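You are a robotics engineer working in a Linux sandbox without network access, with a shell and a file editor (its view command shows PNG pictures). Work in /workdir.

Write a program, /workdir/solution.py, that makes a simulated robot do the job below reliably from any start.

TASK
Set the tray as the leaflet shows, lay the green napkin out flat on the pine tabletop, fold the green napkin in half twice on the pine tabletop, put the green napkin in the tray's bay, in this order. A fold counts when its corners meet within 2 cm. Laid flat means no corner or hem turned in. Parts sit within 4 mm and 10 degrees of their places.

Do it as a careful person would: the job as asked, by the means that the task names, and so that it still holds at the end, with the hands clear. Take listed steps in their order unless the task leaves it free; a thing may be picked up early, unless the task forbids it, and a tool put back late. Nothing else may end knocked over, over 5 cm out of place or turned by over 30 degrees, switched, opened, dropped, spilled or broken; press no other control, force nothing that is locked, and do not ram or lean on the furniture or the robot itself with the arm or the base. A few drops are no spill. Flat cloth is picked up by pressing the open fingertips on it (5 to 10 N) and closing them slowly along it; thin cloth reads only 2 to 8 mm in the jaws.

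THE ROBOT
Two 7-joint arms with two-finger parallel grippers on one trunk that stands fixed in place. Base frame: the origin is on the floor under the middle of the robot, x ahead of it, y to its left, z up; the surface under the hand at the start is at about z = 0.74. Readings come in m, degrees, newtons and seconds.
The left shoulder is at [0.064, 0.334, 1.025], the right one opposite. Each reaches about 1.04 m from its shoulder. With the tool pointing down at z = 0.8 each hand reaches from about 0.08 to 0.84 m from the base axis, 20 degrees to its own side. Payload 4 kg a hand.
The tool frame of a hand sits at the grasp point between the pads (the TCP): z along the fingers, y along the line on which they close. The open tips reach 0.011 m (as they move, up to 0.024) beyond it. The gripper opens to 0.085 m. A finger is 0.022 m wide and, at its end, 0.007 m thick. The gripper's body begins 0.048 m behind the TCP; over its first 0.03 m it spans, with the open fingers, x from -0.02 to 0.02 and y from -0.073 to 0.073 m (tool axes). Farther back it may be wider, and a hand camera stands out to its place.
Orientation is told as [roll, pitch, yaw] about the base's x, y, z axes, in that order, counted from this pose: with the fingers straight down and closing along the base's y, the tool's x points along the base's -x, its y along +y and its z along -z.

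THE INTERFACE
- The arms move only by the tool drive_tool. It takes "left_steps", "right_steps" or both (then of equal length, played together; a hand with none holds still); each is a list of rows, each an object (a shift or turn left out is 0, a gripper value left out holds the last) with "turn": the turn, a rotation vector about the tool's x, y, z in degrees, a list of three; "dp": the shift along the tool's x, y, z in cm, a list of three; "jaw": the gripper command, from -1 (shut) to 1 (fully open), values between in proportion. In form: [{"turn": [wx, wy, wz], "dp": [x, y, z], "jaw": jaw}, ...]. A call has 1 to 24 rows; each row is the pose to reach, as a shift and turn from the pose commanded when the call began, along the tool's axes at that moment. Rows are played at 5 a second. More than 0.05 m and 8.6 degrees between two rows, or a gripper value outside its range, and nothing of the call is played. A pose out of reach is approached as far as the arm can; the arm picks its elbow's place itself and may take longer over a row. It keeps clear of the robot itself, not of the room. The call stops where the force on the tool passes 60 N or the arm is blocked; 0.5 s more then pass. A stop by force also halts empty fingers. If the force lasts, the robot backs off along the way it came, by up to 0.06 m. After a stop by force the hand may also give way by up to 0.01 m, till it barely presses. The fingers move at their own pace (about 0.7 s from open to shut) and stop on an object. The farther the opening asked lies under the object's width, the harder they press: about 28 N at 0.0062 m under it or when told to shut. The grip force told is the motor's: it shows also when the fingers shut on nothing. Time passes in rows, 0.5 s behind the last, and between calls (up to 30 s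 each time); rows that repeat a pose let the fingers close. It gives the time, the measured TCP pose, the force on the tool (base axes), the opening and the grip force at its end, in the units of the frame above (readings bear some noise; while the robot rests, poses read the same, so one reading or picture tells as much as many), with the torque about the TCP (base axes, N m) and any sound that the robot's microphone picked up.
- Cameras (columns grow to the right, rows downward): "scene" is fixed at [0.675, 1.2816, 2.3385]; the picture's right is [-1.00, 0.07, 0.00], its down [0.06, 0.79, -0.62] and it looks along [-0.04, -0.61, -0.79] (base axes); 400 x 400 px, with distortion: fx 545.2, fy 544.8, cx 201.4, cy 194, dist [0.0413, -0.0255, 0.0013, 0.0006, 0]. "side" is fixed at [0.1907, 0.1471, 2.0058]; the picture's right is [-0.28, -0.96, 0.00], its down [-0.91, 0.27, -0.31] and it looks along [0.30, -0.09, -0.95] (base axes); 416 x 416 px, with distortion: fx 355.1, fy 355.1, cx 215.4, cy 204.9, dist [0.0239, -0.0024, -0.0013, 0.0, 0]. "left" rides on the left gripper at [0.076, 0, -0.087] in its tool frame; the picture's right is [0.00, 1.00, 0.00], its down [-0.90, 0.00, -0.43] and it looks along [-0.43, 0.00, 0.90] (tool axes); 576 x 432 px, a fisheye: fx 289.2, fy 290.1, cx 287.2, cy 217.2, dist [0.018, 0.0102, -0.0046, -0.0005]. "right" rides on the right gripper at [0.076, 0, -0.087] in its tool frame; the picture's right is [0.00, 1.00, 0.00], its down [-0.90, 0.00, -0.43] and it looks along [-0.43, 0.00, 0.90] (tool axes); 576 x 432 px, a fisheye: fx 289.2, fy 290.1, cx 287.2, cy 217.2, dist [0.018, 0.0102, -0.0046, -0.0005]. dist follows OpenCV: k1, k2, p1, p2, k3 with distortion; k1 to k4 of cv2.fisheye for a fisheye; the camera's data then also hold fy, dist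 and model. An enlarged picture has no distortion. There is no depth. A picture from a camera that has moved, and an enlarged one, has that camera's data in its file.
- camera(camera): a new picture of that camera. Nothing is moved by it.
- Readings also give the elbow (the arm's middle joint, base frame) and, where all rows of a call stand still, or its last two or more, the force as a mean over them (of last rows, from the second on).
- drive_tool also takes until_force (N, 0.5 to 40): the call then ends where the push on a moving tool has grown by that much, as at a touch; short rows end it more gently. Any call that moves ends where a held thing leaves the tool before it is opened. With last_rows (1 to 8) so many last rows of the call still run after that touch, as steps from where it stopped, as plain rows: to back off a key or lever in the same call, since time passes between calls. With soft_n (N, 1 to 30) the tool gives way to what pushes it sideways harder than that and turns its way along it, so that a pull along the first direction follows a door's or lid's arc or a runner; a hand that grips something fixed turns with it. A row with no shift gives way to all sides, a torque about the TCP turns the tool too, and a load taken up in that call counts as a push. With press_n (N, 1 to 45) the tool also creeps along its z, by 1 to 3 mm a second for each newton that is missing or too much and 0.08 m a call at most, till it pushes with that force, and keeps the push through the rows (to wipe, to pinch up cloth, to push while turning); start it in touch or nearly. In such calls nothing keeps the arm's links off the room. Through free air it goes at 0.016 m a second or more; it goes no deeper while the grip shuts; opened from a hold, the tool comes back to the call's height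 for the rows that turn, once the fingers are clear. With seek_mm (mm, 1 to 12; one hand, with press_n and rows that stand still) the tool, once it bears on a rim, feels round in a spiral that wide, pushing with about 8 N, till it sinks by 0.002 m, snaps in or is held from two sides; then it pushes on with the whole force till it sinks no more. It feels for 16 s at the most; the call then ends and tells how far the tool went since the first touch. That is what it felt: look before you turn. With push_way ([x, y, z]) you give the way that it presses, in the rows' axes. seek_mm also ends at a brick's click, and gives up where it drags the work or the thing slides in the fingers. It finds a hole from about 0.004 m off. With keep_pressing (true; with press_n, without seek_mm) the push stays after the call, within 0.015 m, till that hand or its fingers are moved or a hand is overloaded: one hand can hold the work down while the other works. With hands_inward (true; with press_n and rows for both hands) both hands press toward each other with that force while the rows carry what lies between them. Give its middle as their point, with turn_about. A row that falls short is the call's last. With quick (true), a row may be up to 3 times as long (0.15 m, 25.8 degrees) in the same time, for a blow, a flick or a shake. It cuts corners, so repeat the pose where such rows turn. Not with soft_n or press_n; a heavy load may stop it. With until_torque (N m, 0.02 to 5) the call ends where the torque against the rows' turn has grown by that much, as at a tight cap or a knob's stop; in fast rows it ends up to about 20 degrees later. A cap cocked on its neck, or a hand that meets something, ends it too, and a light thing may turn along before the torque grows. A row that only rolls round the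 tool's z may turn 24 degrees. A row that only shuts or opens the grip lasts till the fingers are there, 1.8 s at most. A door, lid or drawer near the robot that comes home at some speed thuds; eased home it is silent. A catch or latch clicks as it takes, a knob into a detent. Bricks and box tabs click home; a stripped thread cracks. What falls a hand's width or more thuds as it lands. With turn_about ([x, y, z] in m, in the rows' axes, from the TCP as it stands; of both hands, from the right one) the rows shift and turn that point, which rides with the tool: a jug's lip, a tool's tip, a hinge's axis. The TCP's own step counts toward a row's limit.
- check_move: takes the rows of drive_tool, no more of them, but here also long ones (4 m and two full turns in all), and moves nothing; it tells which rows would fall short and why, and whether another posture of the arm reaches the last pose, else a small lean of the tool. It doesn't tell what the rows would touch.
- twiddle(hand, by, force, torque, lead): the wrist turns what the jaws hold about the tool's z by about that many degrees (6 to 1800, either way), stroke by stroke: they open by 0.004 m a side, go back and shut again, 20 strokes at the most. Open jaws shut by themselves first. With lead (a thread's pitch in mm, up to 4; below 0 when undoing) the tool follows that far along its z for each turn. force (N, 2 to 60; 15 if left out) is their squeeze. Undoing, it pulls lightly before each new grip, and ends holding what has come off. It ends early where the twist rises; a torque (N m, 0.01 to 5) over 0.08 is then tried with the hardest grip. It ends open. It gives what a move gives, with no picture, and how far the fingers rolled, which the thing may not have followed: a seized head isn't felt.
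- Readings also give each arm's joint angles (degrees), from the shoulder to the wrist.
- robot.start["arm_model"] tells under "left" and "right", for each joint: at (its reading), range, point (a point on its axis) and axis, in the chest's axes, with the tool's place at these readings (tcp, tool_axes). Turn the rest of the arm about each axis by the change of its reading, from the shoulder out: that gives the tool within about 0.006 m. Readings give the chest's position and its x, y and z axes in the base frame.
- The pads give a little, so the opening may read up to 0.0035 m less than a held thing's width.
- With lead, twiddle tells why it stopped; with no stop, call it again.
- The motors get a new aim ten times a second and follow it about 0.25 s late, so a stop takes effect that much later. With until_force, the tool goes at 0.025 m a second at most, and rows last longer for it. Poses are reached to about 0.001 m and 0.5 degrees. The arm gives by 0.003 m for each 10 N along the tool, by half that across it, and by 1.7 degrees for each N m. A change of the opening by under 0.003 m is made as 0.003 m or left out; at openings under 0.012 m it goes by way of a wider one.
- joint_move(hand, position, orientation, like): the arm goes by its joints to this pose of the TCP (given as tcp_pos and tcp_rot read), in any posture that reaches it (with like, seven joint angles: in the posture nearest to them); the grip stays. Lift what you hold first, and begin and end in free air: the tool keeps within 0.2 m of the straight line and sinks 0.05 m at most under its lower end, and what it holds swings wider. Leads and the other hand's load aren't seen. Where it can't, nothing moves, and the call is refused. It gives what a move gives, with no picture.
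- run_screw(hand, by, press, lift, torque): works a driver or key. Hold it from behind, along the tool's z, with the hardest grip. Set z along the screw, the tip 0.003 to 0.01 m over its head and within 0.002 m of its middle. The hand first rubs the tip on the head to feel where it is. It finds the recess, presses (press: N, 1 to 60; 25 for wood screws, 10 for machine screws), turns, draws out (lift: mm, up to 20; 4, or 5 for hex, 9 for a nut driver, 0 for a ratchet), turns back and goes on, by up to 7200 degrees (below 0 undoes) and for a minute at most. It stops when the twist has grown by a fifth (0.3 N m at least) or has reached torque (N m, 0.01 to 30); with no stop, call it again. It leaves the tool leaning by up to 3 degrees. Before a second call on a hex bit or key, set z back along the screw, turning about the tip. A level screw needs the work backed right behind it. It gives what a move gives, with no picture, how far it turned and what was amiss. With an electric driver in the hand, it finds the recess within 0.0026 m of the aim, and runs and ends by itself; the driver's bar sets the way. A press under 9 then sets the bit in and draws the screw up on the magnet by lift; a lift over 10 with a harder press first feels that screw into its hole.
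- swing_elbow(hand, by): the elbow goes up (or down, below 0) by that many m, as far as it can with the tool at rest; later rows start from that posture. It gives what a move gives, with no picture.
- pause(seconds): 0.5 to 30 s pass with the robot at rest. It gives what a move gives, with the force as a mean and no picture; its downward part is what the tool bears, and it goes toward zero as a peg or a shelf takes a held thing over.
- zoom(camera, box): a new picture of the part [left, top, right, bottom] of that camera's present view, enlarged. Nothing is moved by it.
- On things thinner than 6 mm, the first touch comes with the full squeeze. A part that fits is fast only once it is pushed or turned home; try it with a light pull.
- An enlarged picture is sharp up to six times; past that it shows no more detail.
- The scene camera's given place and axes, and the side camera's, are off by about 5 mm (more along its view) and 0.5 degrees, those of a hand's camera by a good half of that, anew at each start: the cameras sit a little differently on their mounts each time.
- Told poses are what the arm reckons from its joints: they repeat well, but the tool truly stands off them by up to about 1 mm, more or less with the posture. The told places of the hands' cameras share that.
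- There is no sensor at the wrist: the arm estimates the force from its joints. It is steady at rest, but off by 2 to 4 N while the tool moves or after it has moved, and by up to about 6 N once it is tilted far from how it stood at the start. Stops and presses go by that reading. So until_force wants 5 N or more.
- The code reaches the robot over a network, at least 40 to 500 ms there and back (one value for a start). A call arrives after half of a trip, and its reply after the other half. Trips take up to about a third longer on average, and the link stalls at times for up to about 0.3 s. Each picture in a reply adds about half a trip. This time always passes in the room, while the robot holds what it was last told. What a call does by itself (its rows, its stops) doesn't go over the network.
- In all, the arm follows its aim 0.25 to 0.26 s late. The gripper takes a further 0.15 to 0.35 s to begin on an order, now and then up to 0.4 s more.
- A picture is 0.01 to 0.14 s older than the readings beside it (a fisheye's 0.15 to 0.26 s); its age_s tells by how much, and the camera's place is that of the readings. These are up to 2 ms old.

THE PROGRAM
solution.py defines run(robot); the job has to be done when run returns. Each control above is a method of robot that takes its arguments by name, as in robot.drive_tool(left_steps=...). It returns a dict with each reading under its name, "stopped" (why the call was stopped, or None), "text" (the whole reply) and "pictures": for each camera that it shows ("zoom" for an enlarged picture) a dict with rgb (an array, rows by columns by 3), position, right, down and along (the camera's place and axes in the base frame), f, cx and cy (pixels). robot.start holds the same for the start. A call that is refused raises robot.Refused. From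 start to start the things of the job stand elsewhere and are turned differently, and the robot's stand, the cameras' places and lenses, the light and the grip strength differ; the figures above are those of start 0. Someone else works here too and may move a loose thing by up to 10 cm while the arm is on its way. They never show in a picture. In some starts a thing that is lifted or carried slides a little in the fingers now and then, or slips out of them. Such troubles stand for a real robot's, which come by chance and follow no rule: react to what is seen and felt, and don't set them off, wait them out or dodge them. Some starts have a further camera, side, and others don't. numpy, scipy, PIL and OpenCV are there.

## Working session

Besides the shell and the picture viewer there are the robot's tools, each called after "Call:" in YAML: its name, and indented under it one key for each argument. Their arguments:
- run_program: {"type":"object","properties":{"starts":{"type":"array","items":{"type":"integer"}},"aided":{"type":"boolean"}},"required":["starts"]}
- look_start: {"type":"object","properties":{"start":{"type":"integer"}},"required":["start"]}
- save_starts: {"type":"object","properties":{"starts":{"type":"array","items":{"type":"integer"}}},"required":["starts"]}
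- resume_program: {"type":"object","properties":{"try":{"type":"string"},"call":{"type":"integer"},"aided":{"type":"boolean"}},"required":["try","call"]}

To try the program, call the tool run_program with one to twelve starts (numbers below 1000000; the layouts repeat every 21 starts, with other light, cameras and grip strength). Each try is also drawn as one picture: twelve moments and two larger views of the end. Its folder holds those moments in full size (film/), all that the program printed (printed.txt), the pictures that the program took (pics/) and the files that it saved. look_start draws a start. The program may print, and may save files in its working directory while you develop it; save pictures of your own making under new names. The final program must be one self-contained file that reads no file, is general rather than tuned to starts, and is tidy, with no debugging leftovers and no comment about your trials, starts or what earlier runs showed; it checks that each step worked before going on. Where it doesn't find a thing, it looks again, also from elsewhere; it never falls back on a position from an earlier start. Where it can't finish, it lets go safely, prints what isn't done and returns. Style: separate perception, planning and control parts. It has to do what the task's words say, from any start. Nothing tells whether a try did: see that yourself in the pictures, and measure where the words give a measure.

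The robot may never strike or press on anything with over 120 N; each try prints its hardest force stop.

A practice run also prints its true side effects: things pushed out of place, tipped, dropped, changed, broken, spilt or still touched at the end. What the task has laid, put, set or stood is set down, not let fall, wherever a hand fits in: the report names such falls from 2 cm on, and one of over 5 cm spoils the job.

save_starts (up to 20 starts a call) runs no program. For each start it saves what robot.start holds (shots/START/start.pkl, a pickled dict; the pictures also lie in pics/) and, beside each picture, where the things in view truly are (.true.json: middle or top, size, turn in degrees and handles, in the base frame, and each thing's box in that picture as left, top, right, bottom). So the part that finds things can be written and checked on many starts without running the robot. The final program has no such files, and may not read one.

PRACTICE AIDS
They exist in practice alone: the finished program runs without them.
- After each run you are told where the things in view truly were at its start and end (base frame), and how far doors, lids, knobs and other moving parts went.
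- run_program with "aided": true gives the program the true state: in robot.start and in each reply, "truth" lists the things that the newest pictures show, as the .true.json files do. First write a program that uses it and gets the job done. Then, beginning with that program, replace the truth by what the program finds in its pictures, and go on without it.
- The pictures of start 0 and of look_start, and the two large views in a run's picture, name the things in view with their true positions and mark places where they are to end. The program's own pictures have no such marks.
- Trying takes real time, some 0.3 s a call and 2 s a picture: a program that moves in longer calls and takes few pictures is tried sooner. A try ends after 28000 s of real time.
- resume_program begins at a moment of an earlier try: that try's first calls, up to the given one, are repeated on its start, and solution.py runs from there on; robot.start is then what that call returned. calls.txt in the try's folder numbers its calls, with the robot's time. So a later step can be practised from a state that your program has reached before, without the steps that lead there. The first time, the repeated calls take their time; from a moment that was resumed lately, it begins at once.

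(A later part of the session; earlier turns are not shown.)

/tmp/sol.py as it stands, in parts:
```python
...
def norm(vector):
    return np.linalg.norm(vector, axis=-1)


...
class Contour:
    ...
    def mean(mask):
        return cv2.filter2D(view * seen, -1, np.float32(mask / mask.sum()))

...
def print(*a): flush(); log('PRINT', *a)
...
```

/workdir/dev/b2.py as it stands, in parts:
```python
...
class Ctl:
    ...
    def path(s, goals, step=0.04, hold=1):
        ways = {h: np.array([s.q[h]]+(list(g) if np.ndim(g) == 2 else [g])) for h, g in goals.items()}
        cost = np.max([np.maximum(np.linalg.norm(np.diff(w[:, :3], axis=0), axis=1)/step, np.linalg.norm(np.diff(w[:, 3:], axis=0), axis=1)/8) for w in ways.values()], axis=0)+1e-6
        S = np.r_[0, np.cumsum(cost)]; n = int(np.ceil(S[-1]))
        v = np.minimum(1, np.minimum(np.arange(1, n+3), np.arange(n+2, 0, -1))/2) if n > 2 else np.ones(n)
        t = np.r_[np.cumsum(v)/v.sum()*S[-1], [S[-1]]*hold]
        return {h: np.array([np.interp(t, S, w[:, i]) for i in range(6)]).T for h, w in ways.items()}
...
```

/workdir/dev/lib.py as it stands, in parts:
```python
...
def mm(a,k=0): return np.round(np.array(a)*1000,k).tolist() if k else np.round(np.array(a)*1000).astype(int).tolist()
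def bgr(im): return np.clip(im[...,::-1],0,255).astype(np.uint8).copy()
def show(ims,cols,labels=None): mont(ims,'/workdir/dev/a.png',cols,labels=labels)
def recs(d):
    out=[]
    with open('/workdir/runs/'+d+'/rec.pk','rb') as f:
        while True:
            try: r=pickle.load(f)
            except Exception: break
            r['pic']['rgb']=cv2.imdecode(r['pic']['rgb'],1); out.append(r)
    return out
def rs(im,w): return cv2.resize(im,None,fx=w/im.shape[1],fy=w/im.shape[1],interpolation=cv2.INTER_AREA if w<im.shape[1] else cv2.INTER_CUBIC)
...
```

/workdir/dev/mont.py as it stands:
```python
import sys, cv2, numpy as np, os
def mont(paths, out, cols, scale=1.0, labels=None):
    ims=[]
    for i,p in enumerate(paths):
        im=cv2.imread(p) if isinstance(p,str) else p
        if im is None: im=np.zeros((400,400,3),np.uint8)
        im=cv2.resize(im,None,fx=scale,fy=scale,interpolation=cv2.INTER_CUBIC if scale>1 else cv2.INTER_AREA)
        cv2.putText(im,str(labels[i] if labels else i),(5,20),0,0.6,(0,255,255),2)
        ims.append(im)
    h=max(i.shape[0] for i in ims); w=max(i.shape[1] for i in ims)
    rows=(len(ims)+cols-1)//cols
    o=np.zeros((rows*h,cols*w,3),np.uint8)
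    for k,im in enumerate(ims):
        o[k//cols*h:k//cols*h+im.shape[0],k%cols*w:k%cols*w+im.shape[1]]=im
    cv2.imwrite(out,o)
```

```bash
cd /workdir; cat dev/cl.py; cat dev/t115.py; cd dev; python t115.py 059 060 2>&1 | tail -50
```

```text
# ---- cloth harness ----
def tnap():
    o = SPY.things('green napkin'); return np.array(o[0]['own_corners']) if o else None
def spread(C): return mm(max(norm(a-b) for a in C for b in C))
def peek(s, tag):
    old = SPY.tag; SPY.tag = tag; s.arms.look('left'); SPY.tag = old; return tnap()
def _surv(s, r, b, *a):
    h = s.sheet; C = tnap(); O = np.array([s.edge, 0, NAPKIN_Z])
    note('| S', mm([h.frame.x-s.edge, h.frame.y]), round(h.frame.yaw, 1), mm(2*h.half), 'rag', mm(h.ragged()), 'ov', mm([s.edge-h.corner(-1, k)[0] for k in (1, -1)]))
hook(NapkinJob, 'survey', _surv, tag='survey')
hook(NapkinJob, 'take_hem', lambda s, r, b, *a: note('hem', mm([s.arms.gap(h) for h in HANDS], 1), '' if r else 'MISS'), tag='hem')
def _far(s, r, b, hand, guess, ahead, leeway):
    C = tnap()
    if r is None: note('NOCORNER')
    else: note('cnr', mm(r[0]-s.edge), *[str(mm((r-c)[:2])).replace(' ', '') for c in (C if C is not None else []) if norm(c-r) < 0.03 and (C[:, 1].max()-C[:, 1].min() > 0.2)])
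hook(NapkinJob, 'close_look', _far, tag=lambda s, h, g, a, l: 'near' if a > 0 else 'hem')
for nm in ('lay_flat', 'first_fold', 'second_fold', 'put_in_bay'):
    def _aft(s, r, b, nm=nm):
        C = tnap()
        if C is not None:
            if nm == 'first_fold': note('ERR1', mm(C[3]-C[0]), mm(C[2]-C[1]))
            if nm == 'second_fold': note('ERR2', spread(C), mm((C-C.mean(0))[:, :2]))
            if nm == 'put_in_bay': note('END', spread(C), mm((C-C.mean(0))[:, :2]), mm(s.bench.tray.local(s.sheet.middle)-BAY_CENTRE), mm(2*s.sheet.half), SPY.things('green napkin')[0].get('top_z'))
        note('t%d' % SPY.last['time'], 'n%d' % SPY.n); flush()
    hook(NapkinJob, nm, _aft, lambda s, nm=nm: note(nm, 'k%d' % (SPY.k+1)), tag=nm)
for nm in ('lay_flat', 'first_fold', 'second_fold', 'put_in_bay'):
    hook(NapkinJob, nm, None, lambda s, nm=nm: dump(s.bench, step=nm, sheet=s.sheet and ((s.sheet.frame.x, s.sheet.frame.y, s.sheet.frame.yaw), s.sheet.half, s.sheet.outline)))
hook(NapkinJob, 'release', None, lambda s, *g: note('J', *np.round(SPY.last['right_joint angles']).astype(int)[[2, 4, 5]]))
hook(Arms, 'shut', lambda s, r, b, h: len(h) == 2 and note('F', *[round(SPY.last[k+'_force'][0]) for k in h]))
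_fl = first_landing
def first_landing(targets, y0, spacing, near_edge):
    y = (SPY.arms.pose('left')[1]+SPY.arms.pose('right')[1])/2; q = _fl(targets, y0, spacing, near_edge)
    note('FL dy', mm((targets['left'][1]+targets['right'][1])/2-y, 1), 'sk', mm((targets['left']-targets['right'])[0]/2, 1), 'cy', mm((q['left'][1]+q['right'][1])/2-y, 1), 'cs', mm((q['left']-q['right'])[0]/2, 1)); return q
hook(NapkinJob, 'release', None, lambda s, *g: peek(s, 'pre') is None)
from lib import *
import re
def tn(r):
    o=[o for o in r['truth'] if o['name']=='green napkin']; return np.array(o[0]['own_corners']) if o else None
f=lambda a: str(mm(a)).replace(' ','')
rows=[]
for n in sys.argv[1:]:
  for d in sorted(glob.glob('/workdir/runs/%s_*'%n)):
    cmd={'056':(-16,6),'059':(-18.5,5.5),'060':(-18,6),'050':(-19,3.5)}.get(n,(-18,6))
    d=os.path.basename(d); R=recs(d); pre=[i for i,r in enumerate(R) if r['tag']=='pre' and r['cam']=='left']
    if len(pre)<2 or d[-4:]=='2301': continue
    edge=pickle.load(open(sorted(glob.glob('/workdir/runs/%s/state_*.pk'%d))[0],'rb'))['edges'][0]
    i=pre[1]; h=max(j for j in range(i) if R[j]['tag']=='hem'); H,N,P,Q=tn(R[h]),tn(R[i-1]),tn(R[i]),tn(R[i+1])
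    if any(x is None for x in (H,N,P,Q)): continue
    top=lambda C:np.maximum(C[0],C[3])[:2]; low=lambda C:np.maximum(C[1],C[2])[:2]
    near=np.array([min(H[0,0],H[3,0]),max(H[0,1],H[3,1])])
    S=find_napkin(rpic(R[h-1]),np.r_[H[:,0].mean(),H[:,1].mean()-.085,NAPKIN_Z],.3,edge); sv=S.corner(-1,1)[:2]
    c=find_napkin(rpic(R[h]),np.r_[sv,NAPKIN_Z],.09,edge).corner(-1,1)[:2]
    fc=find_napkin(rpic(R[i-1]),np.r_[edge+.245,c[1],NAPKIN_Z],.09,edge).corner(1,1)[:2]
    p=top(Q)-low(Q)-np.array(cmd)/1000
    row=[*(sv-near),*(c-near),*(fc-low(N)),*p,edge-near[0],*(H[0]-H[3])[:2],H[0,2]-.74,H[3,2]-.74,*(N[1]-N[2])[:2],*(Q[0]-Q[3])[:2]]; rows.append(row); r=np.array(row)
    print(d[-4:],'surv',f(r[:2]),'close',f(r[2:4]),'far',f(r[4:6]),'p-cmd',f(r[6:8]),'ov',f(r[8]),'uH',f(r[9:11]),'z',f(r[11:13]),'l',f(r[13:15]),'uQ',f(r[15:17]))
rows=np.array(rows)*1000; np.save('t115.npy',rows); print(rows.mean(0).round(1)); print(rows.std(0).round(1))
2352 surv [1,6] close [-7,-1] far [1,0] p-cmd [15,-2] ov 18 uH [-1,-4] z [-1,-1] l [-8,-3] uQ [6,-2]
2353 surv [-2,1] close [-4,0] far [0,-2] p-cmd [18,-6] ov 14 uH [0,2] z [0,-1] l [-8,0] uQ [6,6]
2354 surv [-2,5] close [-8,-1] far [-1,-1] p-cmd [9,-4] ov 14 uH [-8,-7] z [1,0] l [-15,-5] uQ [11,-5]
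2355 surv [-6,2] close [-7,-4] far [1,-4] p-cmd [17,-1] ov 10 uH [1,7] z [1,0] l [-7,-7] uQ [4,11]
2356 surv [-1,6] close [-6,-1] far [0,-2] p-cmd [20,-1] ov 17 uH [-5,-1] z [-1,-1] l [-12,2] uQ [14,1]
2358 surv [-3,5] close [-1,3] far [1,0] p-cmd [20,-6] ov 12 uH [-1,0] z [1,0] l [-6,-5] uQ [5,5]
2359 surv [-1,3] close [-4,-2] far [0,0] p-cmd [11,1] ov 14 uH [4,2] z [1,-1] l [-7,-2] uQ [-1,7]
2360 surv [-3,7] close [-4,4] far [0,-2] p-cmd [16,-8] ov 9 uH [-3,-1] z [1,1] l [-7,-3] uQ [10,0]
2362 surv [-3,2] close [-3,0] far [0,1] p-cmd [17,2] ov 13 uH [2,3] z [0,0] l [-10,-4] uQ [4,8]
2364 surv [-4,8] close [-6,2] far [-1,-2] p-cmd [14,-12] ov 15 uH [-7,-2] z [2,0] l [-19,2] uQ [11,-1]
2366 surv [-4,4] close [-7,-1] far [1,-3] p-cmd [20,-6] ov 11 uH [1,-1] z [1,0] l [-9,-2] uQ [5,3]
2368 surv [-2,6] close [-2,5] far [-2,2] p-cmd [8,-7] ov 15 uH [4,1] z [0,-1] l [-6,1] uQ [1,5]
2357 surv [-7,3] close [-5,-4] far [4,-3] p-cmd [19,3] ov 11 uH [-4,4] z [1,0] l [-9,-3] uQ [9,10]
2361 surv [-5,3] close [-8,-3] far [0,-3] p-cmd [19,1] ov 12 uH [-1,3] z [1,0] l [-9,-4] uQ [5,7]
2365 surv [1,6] close [-6,0] far [-1,-1] p-cmd [9,-2] ov 15 uH [5,1] z [0,-1] l [-5,-4] uQ [2,2]
2367 surv [-4,5] close [-6,-3] far [1,-2] p-cmd [15,0] ov 11 uH [0,4] z [0,0] l [-7,-8] uQ [2,9]
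2369 surv [-6,3] close [-5,-4] far [3,-2] p-cmd [19,0] ov 10 uH [-2,6] z [1,0] l [-9,-1] uQ [10,9]
2370 surv [-4,0] close [-3,-3] far [2,-1] p-cmd [18,2] ov 12 uH [-1,6] z [1,0] l [-8,-10] uQ [3,11]
2371 surv [-3,4] close [-5,0] far [0,2] p-cmd [14,-3] ov 14 uH [1,-3] z [1,0] l [-7,-4] uQ [4,4]
2372 surv [-3,2] close [-6,-4] far [2,-1] p-cmd [17,3] ov 13 uH [2,2] z [1,0] l [-7,-3] uQ [-1,9]
2374 surv [-5,4] close [-9,-2] far [-1,1] p-cmd [9,2] ov 10 uH [0,2] z [1,0] l [-10,-5] uQ [7,7]
2375 surv [1,4] close [-4,-3] far [0,1] p-cmd [23,0] ov 14 uH [-2,2] z [1,0] l [-10,-3] uQ [7,12]
2385 surv [-4,6] close [-3,1] far [0,1] p-cmd [25,-2] ov 14 uH [-5,1] z [0,0] l [-14,2] uQ [9,6]
[-3.   4.1 -5.1 -0.8  0.4 -0.9 16.3 -2.  13.  -0.9  1.2  0.6 -0.2 -9.1 -3.   5.8  5.4]
[2.  1.9 2.  2.5 1.3 1.7 4.5 3.7 2.1 3.3 3.3 0.7 0.5 3.2 3.  3.9 4.4]
```

```bash
cd /workdir/dev; cat t103.py; python t103.py 056 059 060 2>&1 | tail -45; cat t48.py
```

```text
from lib import *
def tn(r):
    o=[o for o in r['truth'] if o['name']=='green napkin']; return np.array(o[0]['own_corners']) if o else None
f=lambda a: str(mm(a)).replace(' ','')
for n in sys.argv[1:]:
  rows=[]
  for d in sorted(glob.glob('/workdir/runs/%s_*'%n)):
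    d=os.path.basename(d); R=recs(d); pre=[i for i,r in enumerate(R) if r['tag']=='pre' and r['cam']=='left']
    if len(pre)<2: continue
    i=pre[1]; h=max(j for j in range(i) if R[j]['tag']=='hem'); H,N,P,Q=tn(R[h]),tn(R[i-1]),tn(R[i]),tn(R[i+1])
    if any(x is None for x in (H,N,P,Q)): continue
    top=lambda C:np.maximum(C[0],C[3])[:2]; low=lambda C:np.maximum(C[1],C[2])[:2]
    tN,tP=(np.array(R[j]['st']['left_tcp_pos'])[:2] for j in (i-1,i))
    row=[(low(H)-top(H))[1],*(low(N)-low(H)),(top(N)-top(H))[1],*(tP-tN),*(low(P)-low(N)),*(top(P)-low(P)),*(top(Q)-top(P)),*(low(Q)-low(P)),*(top(Q)-low(Q))]
    rows.append(row); r=np.array(row)
    print(d[-4:],'dyH',f(r[0]),'lowarc',f(r[1:3]),'toparc',f(r[3]),'hand',f(r[4:6]),'lowland',f(r[6:8]),'pre',f(r[8:10]),'rel',f(r[10:12]),f(r[12:14]),'p',f(r[14:16]),'uH',f((H[0]-H[3])[:2]),'uQ',f((Q[0]-Q[3])[:2]),'lH',f((H[1]-H[2])[:2]))
  print(n,'mean',f(np.mean(rows,0)),'sd',f(np.std(rows,0)))
2292 dyH -3 lowarc [-93,3] toparc -6 hand [36,4] lowland [0,0] pre [-30,-1] rel [28,4] [0,0] p [-2,3] uH [3,3] uQ [3,6] lH [-5,-3]
2294 dyH -7 lowarc [-94,3] toparc -3 hand [41,1] lowland [0,0] pre [-28,2] rel [28,3] [0,0] p [0,5] uH [-3,3] uQ [13,7] lH [-11,-2]
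2296 dyH -8 lowarc [-90,3] toparc -2 hand [38,5] lowland [0,0] pre [-30,7] rel [27,1] [0,0] p [-3,8] uH [5,4] uQ [-3,16] lH [-13,-7]
2298 dyH -7 lowarc [-96,3] toparc -4 hand [31,-2] lowland [0,0] pre [-30,-2] rel [29,3] [0,0] p [-1,1] uH [3,2] uQ [4,9] lH [-7,-1]
2299 dyH -7 lowarc [-98,-4] toparc -6 hand [33,-6] lowland [-2,0] pre [-27,-2] rel [34,5] [0,0] p [7,3] uH [3,4] uQ [-2,12] lH [-7,3]
2300 dyH -4 lowarc [-98,-1] toparc -1 hand [29,-1] lowland [0,0] pre [-30,3] rel [30,3] [1,-1] p [-1,7] uH [5,6] uQ [1,12] lH [-4,-6]
2301 dyH -4 lowarc [-98,-17] toparc -4 hand [37,-24] lowland [-1,0] pre [-23,-7] rel [34,-2] [1,-1] p [10,-8] uH [2,9] uQ [9,13] lH [-10,13]
2302 dyH -12 lowarc [-92,0] toparc -1 hand [47,-7] lowland [0,0] pre [-23,4] rel [32,-1] [0,0] p [9,3] uH [-2,9] uQ [8,11] lH [-6,-2]
2304 dyH -10 lowarc [-94,5] toparc -2 hand [42,3] lowland [0,0] pre [-28,6] rel [28,1] [0,0] p [0,7] uH [-5,3] uQ [9,8] lH [-9,-5]
2305 dyH -6 lowarc [-98,1] toparc -6 hand [33,1] lowland [0,0] pre [-27,0] rel [28,3] [1,0] p [0,3] uH [4,6] uQ [0,11] lH [-5,-8]
2306 dyH -8 lowarc [-91,2] toparc -2 hand [40,-2] lowland [-1,2] pre [-27,0] rel [30,4] [1,0] p [2,4] uH [1,7] uQ [2,10] lH [-7,-4]
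2307 dyH -14 lowarc [-92,1] toparc -2 hand [48,-8] lowland [0,0] pre [-27,4] rel [29,3] [0,0] p [2,7] uH [-6,5] uQ [11,9] lH [-10,-1]
056 mean [-8,-95,0,-3,38,-3,0,0,-27,1,30,2,0,0,2,4] sd [3,3,6,2,6,8,1,1,2,4,2,2,0,0,4,4]
2352 dyH 1 lowarc [-91,6] toparc -6 hand [30,10] lowland [-3,0] pre [-33,-3] rel [30,6] [1,0] p [-4,3] uH [-1,-4] uQ [6,-2] lH [-9,-3]
2353 dyH -9 lowarc [-89,6] toparc -3 hand [33,0] lowland [-2,1] pre [-31,-1] rel [31,1] [0,0] p [0,0] uH [0,2] uQ [6,6] lH [-5,-2]
2354 dyH -12 lowarc [-98,9] toparc -2 hand [29,1] lowland [-1,1] pre [-37,1] rel [28,0] [0,0] p [-9,1] uH [-8,-7] uQ [11,-5] lH [-16,-5]
2355 dyH -7 lowarc [-93,1] toparc -2 hand [35,-2] lowland [-1,0] pre [-32,3] rel [31,1] [0,0] p [-1,4] uH [1,7] uQ [4,11] lH [-6,-7]
2356 dyH -5 lowarc [-94,2] toparc -4 hand [28,3] lowland [1,-4] pre [-39,6] rel [41,-1] [0,1] p [2,4] uH [-5,-1] uQ [14,1] lH [-12,2]
2358 dyH -10 lowarc [-96,4] toparc -4 hand [36,-3] lowland [0,0] pre [-30,-1] rel [32,1] [0,0] p [2,0] uH [-1,0] uQ [5,5] lH [-5,-5]
2359 dyH -6 lowarc [-92,7] toparc -2 hand [31,8] lowland [2,0] pre [-36,5] rel [29,1] [1,0] p [-8,6] uH [4,2] uQ [-1,7] lH [-6,0]
2360 dyH -6 lowarc [-96,3] toparc -4 hand [38,-4] lowland [1,-2] pre [-29,-2] rel [26,2] [-1,2] p [-2,-2] uH [-3,-1] uQ [10,0] lH [-6,-4]
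2362 dyH -5 lowarc [-93,0] toparc -6 hand [35,2] lowland [0,0] pre [-31,1] rel [30,6] [0,0] p [-1,7] uH [2,3] uQ [4,8] lH [-8,-4]
2364 dyH -11 lowarc [-94,1] toparc -6 hand [34,-11] lowland [-1,0] pre [-35,-6] rel [31,0] [0,0] p [-4,-6] uH [-7,-2] uQ [11,-1] lH [-19,3]
2366 dyH -8 lowarc [-95,7] toparc -2 hand [36,-2] lowland [-1,-1] pre [-29,-2] rel [30,2] [0,0] p [1,0] uH [1,-1] uQ [5,3] lH [-7,-3]
2368 dyH 0 lowarc [-94,3] toparc -10 hand [29,5] lowland [0,0] pre [-34,-8] rel [24,9] [0,2] p [-10,-1] uH [4,1] uQ [1,5] lH [-5,1]
059 mean [-7,-94,4,-4,33,1,0,0,-33,-1,30,2,0,0,-3,1] sd [4,2,3,2,3,5,1,1,3,4,4,3,0,1,4,3]
2357 dyH -10 lowarc [-97,5] toparc -1 hand [39,2] lowland [0,0] pre [-27,6] rel [28,3] [0,0] p [1,9] uH [-4,4] uQ [9,10] lH [-9,-2]
2361 dyH -11 lowarc [-96,3] toparc -3 hand [32,-5] lowland [-3,-3] pre [-30,5] rel [32,3] [1,1] p [1,7] uH [-1,3] uQ [5,7] lH [-9,-3]
2365 dyH -2 lowarc [-90,4] toparc -3 hand [26,7] lowland [1,0] pre [-38,1] rel [29,3] [0,0] p [-9,4] uH [5,1] uQ [2,2] lH [-2,-6]
2367 dyH -4 lowarc [-96,0] toparc -2 hand [36,2] lowland [0,0] pre [-31,4] rel [28,2] [0,0] p [-3,6] uH [0,4] uQ [2,9] lH [-7,-8]
2369 dyH -12 lowarc [-96,4] toparc -5 hand [38,0] lowland [0,0] pre [-28,4] rel [29,2] [0,0] p [1,6] uH [-2,6] uQ [10,9] lH [-6,-4]
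2370 dyH -6 lowarc [-98,-2] toparc -4 hand [33,1] lowland [0,0] pre [-28,4] rel [28,4] [0,0] p [0,8] uH [-1,6] uQ [3,11] lH [-7,-10]
2371 dyH -1 lowarc [-92,8] toparc -9 hand [32,15] lowland [-1,1] pre [-33,-2] rel [31,4] [2,-1] p [-4,3] uH [1,-3] uQ [4,4] lH [-6,-4]
2372 dyH -3 lowarc [-94,5] toparc -4 hand [32,11] lowland [-1,0] pre [-31,4] rel [30,5] [0,0] p [-1,9] uH [2,2] uQ [-1,9] lH [-7,-3]
2374 dyH -8 lowarc [-98,1] toparc -5 hand [27,2] lowland [0,0] pre [-35,4] rel [26,4] [0,0] p [-9,8] uH [0,2] uQ [7,7] lH [-9,-5]
2375 dyH -12 lowarc [-96,0] toparc -3 hand [31,-2] lowland [-3,-4] pre [-29,11] rel [35,-3] [1,2] p [5,6] uH [-2,2] uQ [7,12] lH [-11,-3]
2385 dyH -7 lowarc [-96,-6] toparc -8 hand [36,-8] lowland [-3,0] pre [-28,-3] rel [35,7] [0,0] p [7,4] uH [-5,1] uQ [9,6] lH [-14,2]
060 mean [-7,-95,2,-4,33,2,-1,-1,-31,3,30,3,0,0,-1,6] sd [4,2,4,2,4,6,1,1,3,4,3,2,1,1,5,2]
from lib import *
ims=[];lab=[]
for a in sys.argv[2:]:
    d,ks=a.split(':'); R=recs(d if '_' in d else sys.argv[1]+'_start'+d)
    for k in ks.split(','):
        r=R[int(k)]; ims.append(rs(bgr(r['pic']['rgb']),260)); lab.append('%s:%s %s'%(d[-3:],k,r['tag'][:4]))
show(ims,6,lab)
```

```bash
cd /workdir/dev; cat > t120.py <<'EOF'
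from lib import *
def tn(r):
    o=[o for o in r['truth'] if o['name']=='green napkin']; return np.array(o[0]['own_corners']) if o else None
f=lambda a: str(mm(a)).replace(' ','')
rows=[]
for n in sys.argv[1:]:
  for d in sorted(glob.glob('/workdir/runs/%s_*'%n)):
    d=os.path.basename(d); R=recs(d); pre=[i for i,r in enumerate(R) if r['tag']=='pre' and r['cam']=='left']
    if len(pre)<2: continue
    i=pre[0]; h=max(j for j in range(i) if R[j]['tag']=='hem'); H,N,P,Q=tn(R[h]),tn(R[i-1]),tn(R[i]),tn(R[i+1])
    i2=pre[1]; h2=max(j for j in range(i2) if R[j]['tag']=='hem'); H2,Q2=tn(R[h2]),tn(R[i2+1])
    if any(x is None for x in (H,N,P,Q,H2,Q2)): continue
    L=lambda C,a,b: norm((C[a]-C[b])[:2])
    row=[L(H,0,1),L(N,0,1),L(P,0,1),L(Q,0,1),L(H2,0,1),L(H,2,3),L(N,2,3),L(Q,2,3),L(H2,2,3),Q[0,2]-.74,Q[1,2]-.74,*(Q[0]-P[0])[:2],*(Q[1]-P[1])[:2],*(Q2[:,2]-.74)]
    rows.append(row); r=np.array(row)
    print(d[-4:],'top',f(r[:5]),'low',f(r[5:9]),'z',f(r[9:11]),'relL',f(r[11:13]),'relR',f(r[13:15]),'z2',f(r[15:]))
print(f(np.mean(rows,0)),f(np.std(rows,0)))
EOF
python t120.py 059 060
```

```text
2352 top [352,346,345,345,345] low [354,353,353,353] z [2,2] relL [28,3] relR [22,3] z2 [3,2,1,3]
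2353 top [354,345,346,346,345] low [351,350,349,350] z [2,2] relL [26,-1] relR [26,-1] z2 [6,2,1,5]
2354 top [353,343,344,346,345] low [353,353,353,353] z [1,3] relL [17,2] relR [15,0] z2 [7,2,1,9]
2355 top [352,350,352,346,345] low [353,353,351,352] z [1,3] relL [26,-7] relR [16,-1] z2 [4,2,1,4]
2356 top [353,348,349,345,346] low [354,353,353,353] z [1,4] relL [22,1] relR [30,5] z2 [5,2,1,5]
2358 top [353,349,351,350,349] low [352,352,352,353] z [1,2] relL [19,-1] relR [18,0] z2 [3,2,1,4]
2359 top [335,338,340,342,342] low [353,354,352,352] z [2,4] relL [28,-4] relR [24,-6] z2 [5,4,1,5]
2360 top [353,347,348,346,346] low [348,350,350,349] z [1,3] relL [22,1] relR [20,3] z2 [4,2,1,7]
2362 top [353,345,347,343,342] low [353,353,352,352] z [1,4] relL [26,-5] relR [18,-1] z2 [3,2,1,4]
2364 top [353,338,338,340,340] low [354,353,352,352] z [1,4] relL [17,4] relR [31,2] z2 [3,2,1,5]
2366 top [353,348,348,345,344] low [354,353,353,352] z [2,2] relL [23,-1] relR [20,2] z2 [5,2,1,5]
2368 top [354,341,342,344,343] low [353,354,351,352] z [2,2] relL [27,3] relR [28,1] z2 [4,2,1,6]
2357 top [352,352,351,346,347] low [353,353,352,352] z [2,3] relL [20,0] relR [18,5] z2 [3,2,1,4]
2361 top [353,350,351,346,345] low [354,354,353,353] z [2,2] relL [22,-2] relR [17,3] z2 [3,2,1,4]
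2365 top [353,350,351,343,343] low [351,351,349,350] z [1,2] relL [30,-6] relR [26,2] z2 [3,2,1,4]
2367 top [351,350,350,348,346] low [354,352,353,353] z [1,2] relL [23,-4] relR [15,-2] z2 [1,2,1,4]
2369 top [351,348,349,348,347] low [353,352,351,351] z [2,6] relL [22,-2] relR [22,-1] z2 [3,2,1,4]
2370 top [352,349,350,346,346] low [354,353,352,352] z [2,2] relL [22,-6] relR [17,-2] z2 [3,2,1,4]
2371 top [353,347,347,347,345] low [353,353,353,352] z [2,2] relL [23,2] relR [20,2] z2 [3,2,1,4]
2372 top [352,342,343,343,343] low [354,354,353,352] z [1,3] relL [23,2] relR [18,2] z2 [5,2,1,4]
2374 top [352,345,347,346,343] low [350,351,351,352] z [2,2] relL [23,-1] relR [18,0] z2 [3,2,1,4]
2375 top [354,349,349,342,343] low [353,353,350,352] z [2,3] relL [26,-3] relR [31,4] z2 [4,2,1,4]
2385 top [352,345,346,343,343] low [353,354,350,352] z [1,3] relL [16,2] relR [32,5] z2 [3,2,1,10]
[352,346,347,345,345,353,353,352,352,2,3,23,-1,22,1,4,2,1,5] [4,4,4,2,2,1,1,1,1,0,1,4,3,5,3,1,0,0,2]
```

```bash
cd /workdir/dev; cat > t121.py <<'EOF'
from lib import *
ims=[];lab=[]
for s in ('2357','2365','2370','2385'):
    d='060_start'+s; R=recs(d); pre=[i for i,r in enumerate(R) if r['tag']=='pre' and r['cam']=='left']
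    for k in (pre[0],pre[0]+1):
        ims.append(rs(bgr(R[k]['pic']['rgb']),480)); lab.append(s+' %d'%k)
show(ims,4,lab)
EOF
python t121.py
```

```text
(no output)
```

View /workdir/dev/a.png

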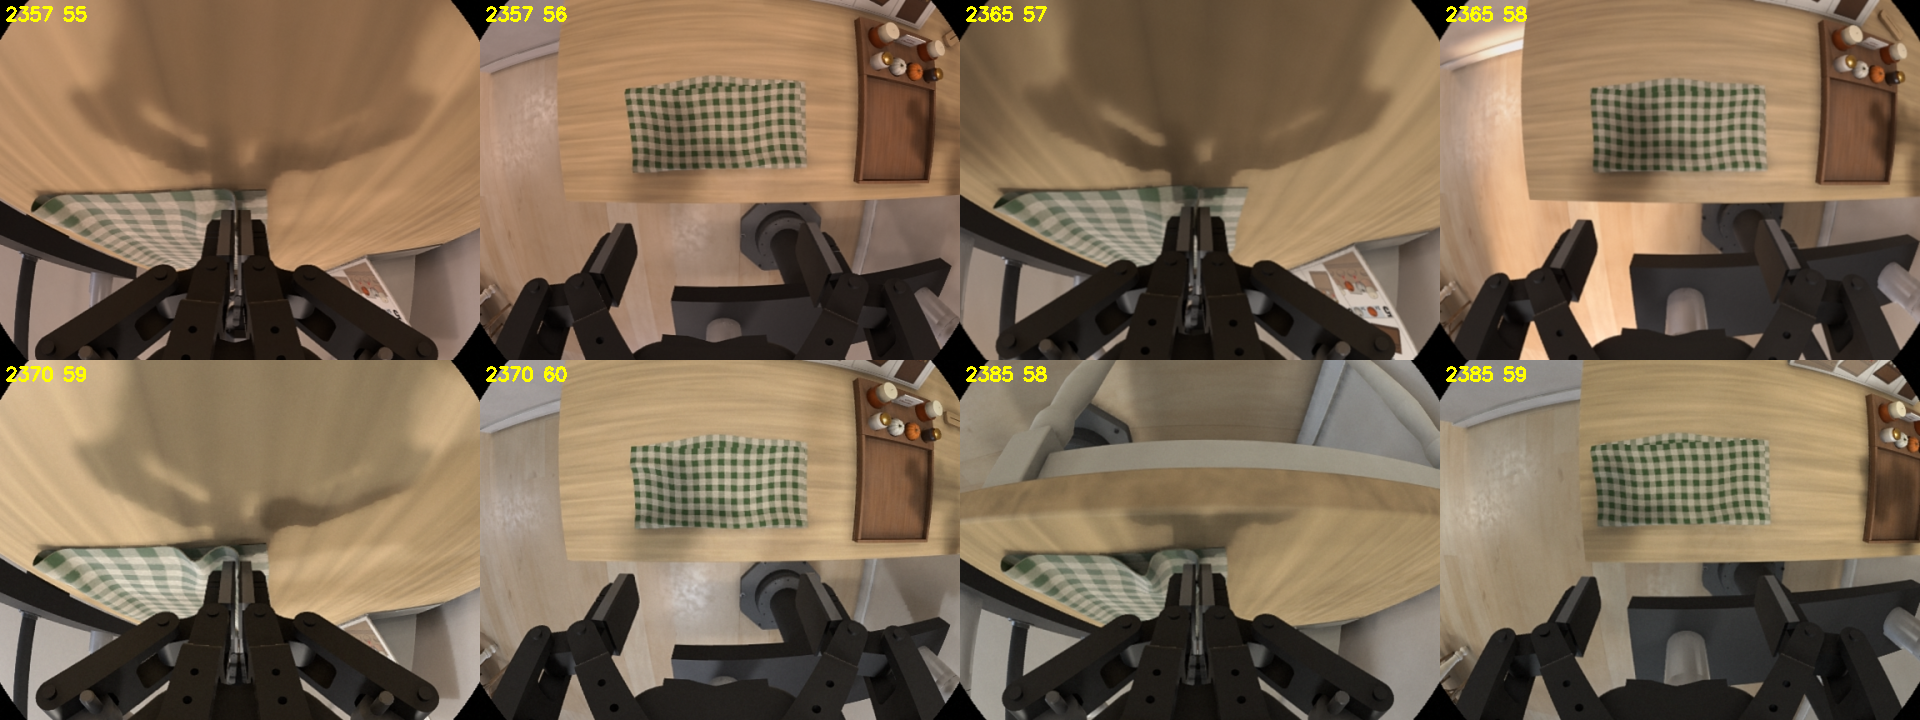

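```bash
cd /workdir/dev; cat > t122.py <<'EOF'
from lib import *
def tn(r):
    o=[o for o in r['truth'] if o['name']=='green napkin']; return np.array(o[0]['own_corners']) if o else None
f=lambda a: str(mm(a)).replace(' ','')
sp=lambda C: max(norm(a-b) for a in C for b in C)
rows=[]
for n in sys.argv[1:]:
  for d in sorted(glob.glob('/workdir/runs/%s_*'%n)):
    d=os.path.basename(d); R=recs(d); pre=[i for i,r in enumerate(R) if r['tag']=='pre' and r['cam']=='left']
    if len(pre)<3: continue
    Q=tn(R[pre[1]+1]); T=tn(R[pre[1]+2]); h=max(j for j in range(pre[2]) if R[j]['tag']=='hem'); H=tn(R[h]); P=tn(R[pre[2]]); E=tn(R[-1])
    if any(x is None for x in (Q,T,H,P,E)): continue
    Q=np.c_[-Q[:,1],Q[:,0],Q[:,2]]
    rel=lambda C:(C-C.mean(0))[:,:2]
    a,b,c=rel(T)-rel(Q),rel(H)-rel(T),rel(E)-rel(H)
    rows.append(np.r_[a.ravel(),b.ravel(),c.ravel()])
    print(d[-4:],f([sp(C) for C in (Q,T,H,P,E)]),'H',f(rel(H)),'lay',f(c),'z',f(E[:,2]-E[:,2].min()))
rows=np.array(rows)
for k,nm in enumerate(('twist','edge','lay')): print(nm,f(rows[:,8*k:8*k+8].mean(0)),f(rows[:,8*k:8*k+8].std(0)))
EOF
python t122.py 059 060
```

```text
2352 [11,14,15,11,16] H [[0,2],[4,-2],[2,6],[-5,-7]] lay [[4,1],[1,-1],[-7,1],[3,-2]] z [2,1,0,3]
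2353 [9,10,10,27,23] H [[-2,3],[0,-4],[0,4],[2,-4]] lay [[0,1],[-5,1],[6,0],[-2,-2]] z [21,19,0,19]
2354 [22,21,22,15,20] H [[1,2],[4,-4],[-1,11],[-5,-9]] lay [[4,2],[1,2],[-6,-2],[2,-1]] z [2,0,1,2]
2355 [12,12,13,14,14] H [[-7,3],[5,-3],[-2,4],[3,-4]] lay [[3,-2],[2,2],[-4,0],[0,0]] z [2,1,0,4]
2356 [14,15,15,16,18] H [[-3,7],[2,-5],[4,6],[-3,-7]] lay [[1,1],[0,-1],[-3,2],[0,-2]] z [3,1,0,3]
2358 [9,9,10,11,10] H [[-3,4],[3,-4],[-2,1],[1,-2]] lay [[3,1],[0,0],[-2,0],[1,0]] z [2,0,0,2]
2359 [12,12,12,9,14] H [[-5,-3],[3,-1],[2,6],[1,-3]] lay [[3,0],[-2,3],[-3,1],[1,-3]] z [3,3,0,4]
2360 [14,14,15,9,17] H [[1,4],[2,-2],[-2,5],[-1,-8]] lay [[1,3],[0,0],[-2,0],[2,-3]] z [2,1,0,3]
2362 [14,14,15,13,14] H [[-7,3],[5,-6],[1,4],[0,-3]] lay [[2,-1],[-2,1],[-6,-1],[7,1]] z [2,1,0,4]
2364 [19,18,19,17,24] H [[3,6],[-3,-10],[-3,9],[3,-6]] lay [[4,4],[5,6],[-7,-2],[-1,-7]] z [4,0,4,2]
2366 [10,11,11,21,12] H [[-2,5],[2,-6],[0,4],[1,-3]] lay [[2,2],[-2,0],[0,-1],[-1,-2]] z [4,1,0,3]
2368 [13,13,13,7,15] H [[-2,-4],[-2,1],[-1,7],[4,-5]] lay [[1,3],[-1,0],[-3,-2],[2,-1]] z [2,1,0,4]
2357 [16,16,16,15,13] H [[-7,6],[4,-6],[2,5],[2,-5]] lay [[1,-1],[-1,3],[-1,0],[-1,-2]] z [2,1,0,4]
2361 [15,14,14,16,15] H [[-6,4],[5,-5],[1,4],[1,-1]] lay [[3,4],[1,1],[-3,-2],[-1,-2]] z [2,1,0,3]
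2365 [12,13,13,11,15] H [[-3,-3],[6,1],[1,6],[-3,-6]] lay [[4,2],[-3,3],[-2,0],[1,-3]] z [0,0,0,0]
2367 [15,15,14,15,16] H [[-7,1],[7,-2],[-2,4],[1,-2]] lay [[3,-1],[3,2],[-5,-1],[-1,-2]] z [2,1,0,4]
2369 [13,13,13,12,15] H [[-5,5],[2,-5],[1,5],[3,-6]] lay [[3,1],[0,2],[-4,0],[1,-2]] z [1,0,0,3]
2370 [19,20,19,21,23] H [[-9,2],[9,-5],[0,3],[1,-1]] lay [[2,-2],[3,4],[-11,-3],[5,-1]] z [1,1,0,4]
2371 [9,10,12,7,13] H [[-3,1],[4,-1],[0,5],[-1,-5]] lay [[5,0],[-3,1],[-4,0],[2,-1]] z [3,2,0,4]
2372 [14,14,13,13,15] H [[-7,0],[5,-4],[2,3],[1,0]] lay [[-1,0],[0,1],[-4,-3],[6,1]] z [2,0,0,2]
2374 [16,19,18,14,21] H [[-7,1],[6,-1],[1,8],[-2,-9]] lay [[4,0],[0,2],[-5,0],[3,-3]] z [2,1,0,3]
2375 [18,16,17,18,16] H [[-7,7],[3,-8],[0,3],[3,-2]] lay [[0,0],[1,2],[0,1],[-2,-3]] z [1,0,0,3]
2385 [21,21,21,21,22] H [[-4,10],[1,-11],[2,3],[2,0]] lay [[0,-1],[1,-1],[-1,1],[-1,0]] z [2,0,1,5]
twist [0,0,0,0,1,0,-1,-1] [0,1,0,0,0,0,1,0]
edge [0,0,0,0,0,0,0,0] [0,0,0,0,0,0,0,0]
lay [2,1,0,1,-3,0,1,-2] [1,2,2,2,3,1,2,2]
```

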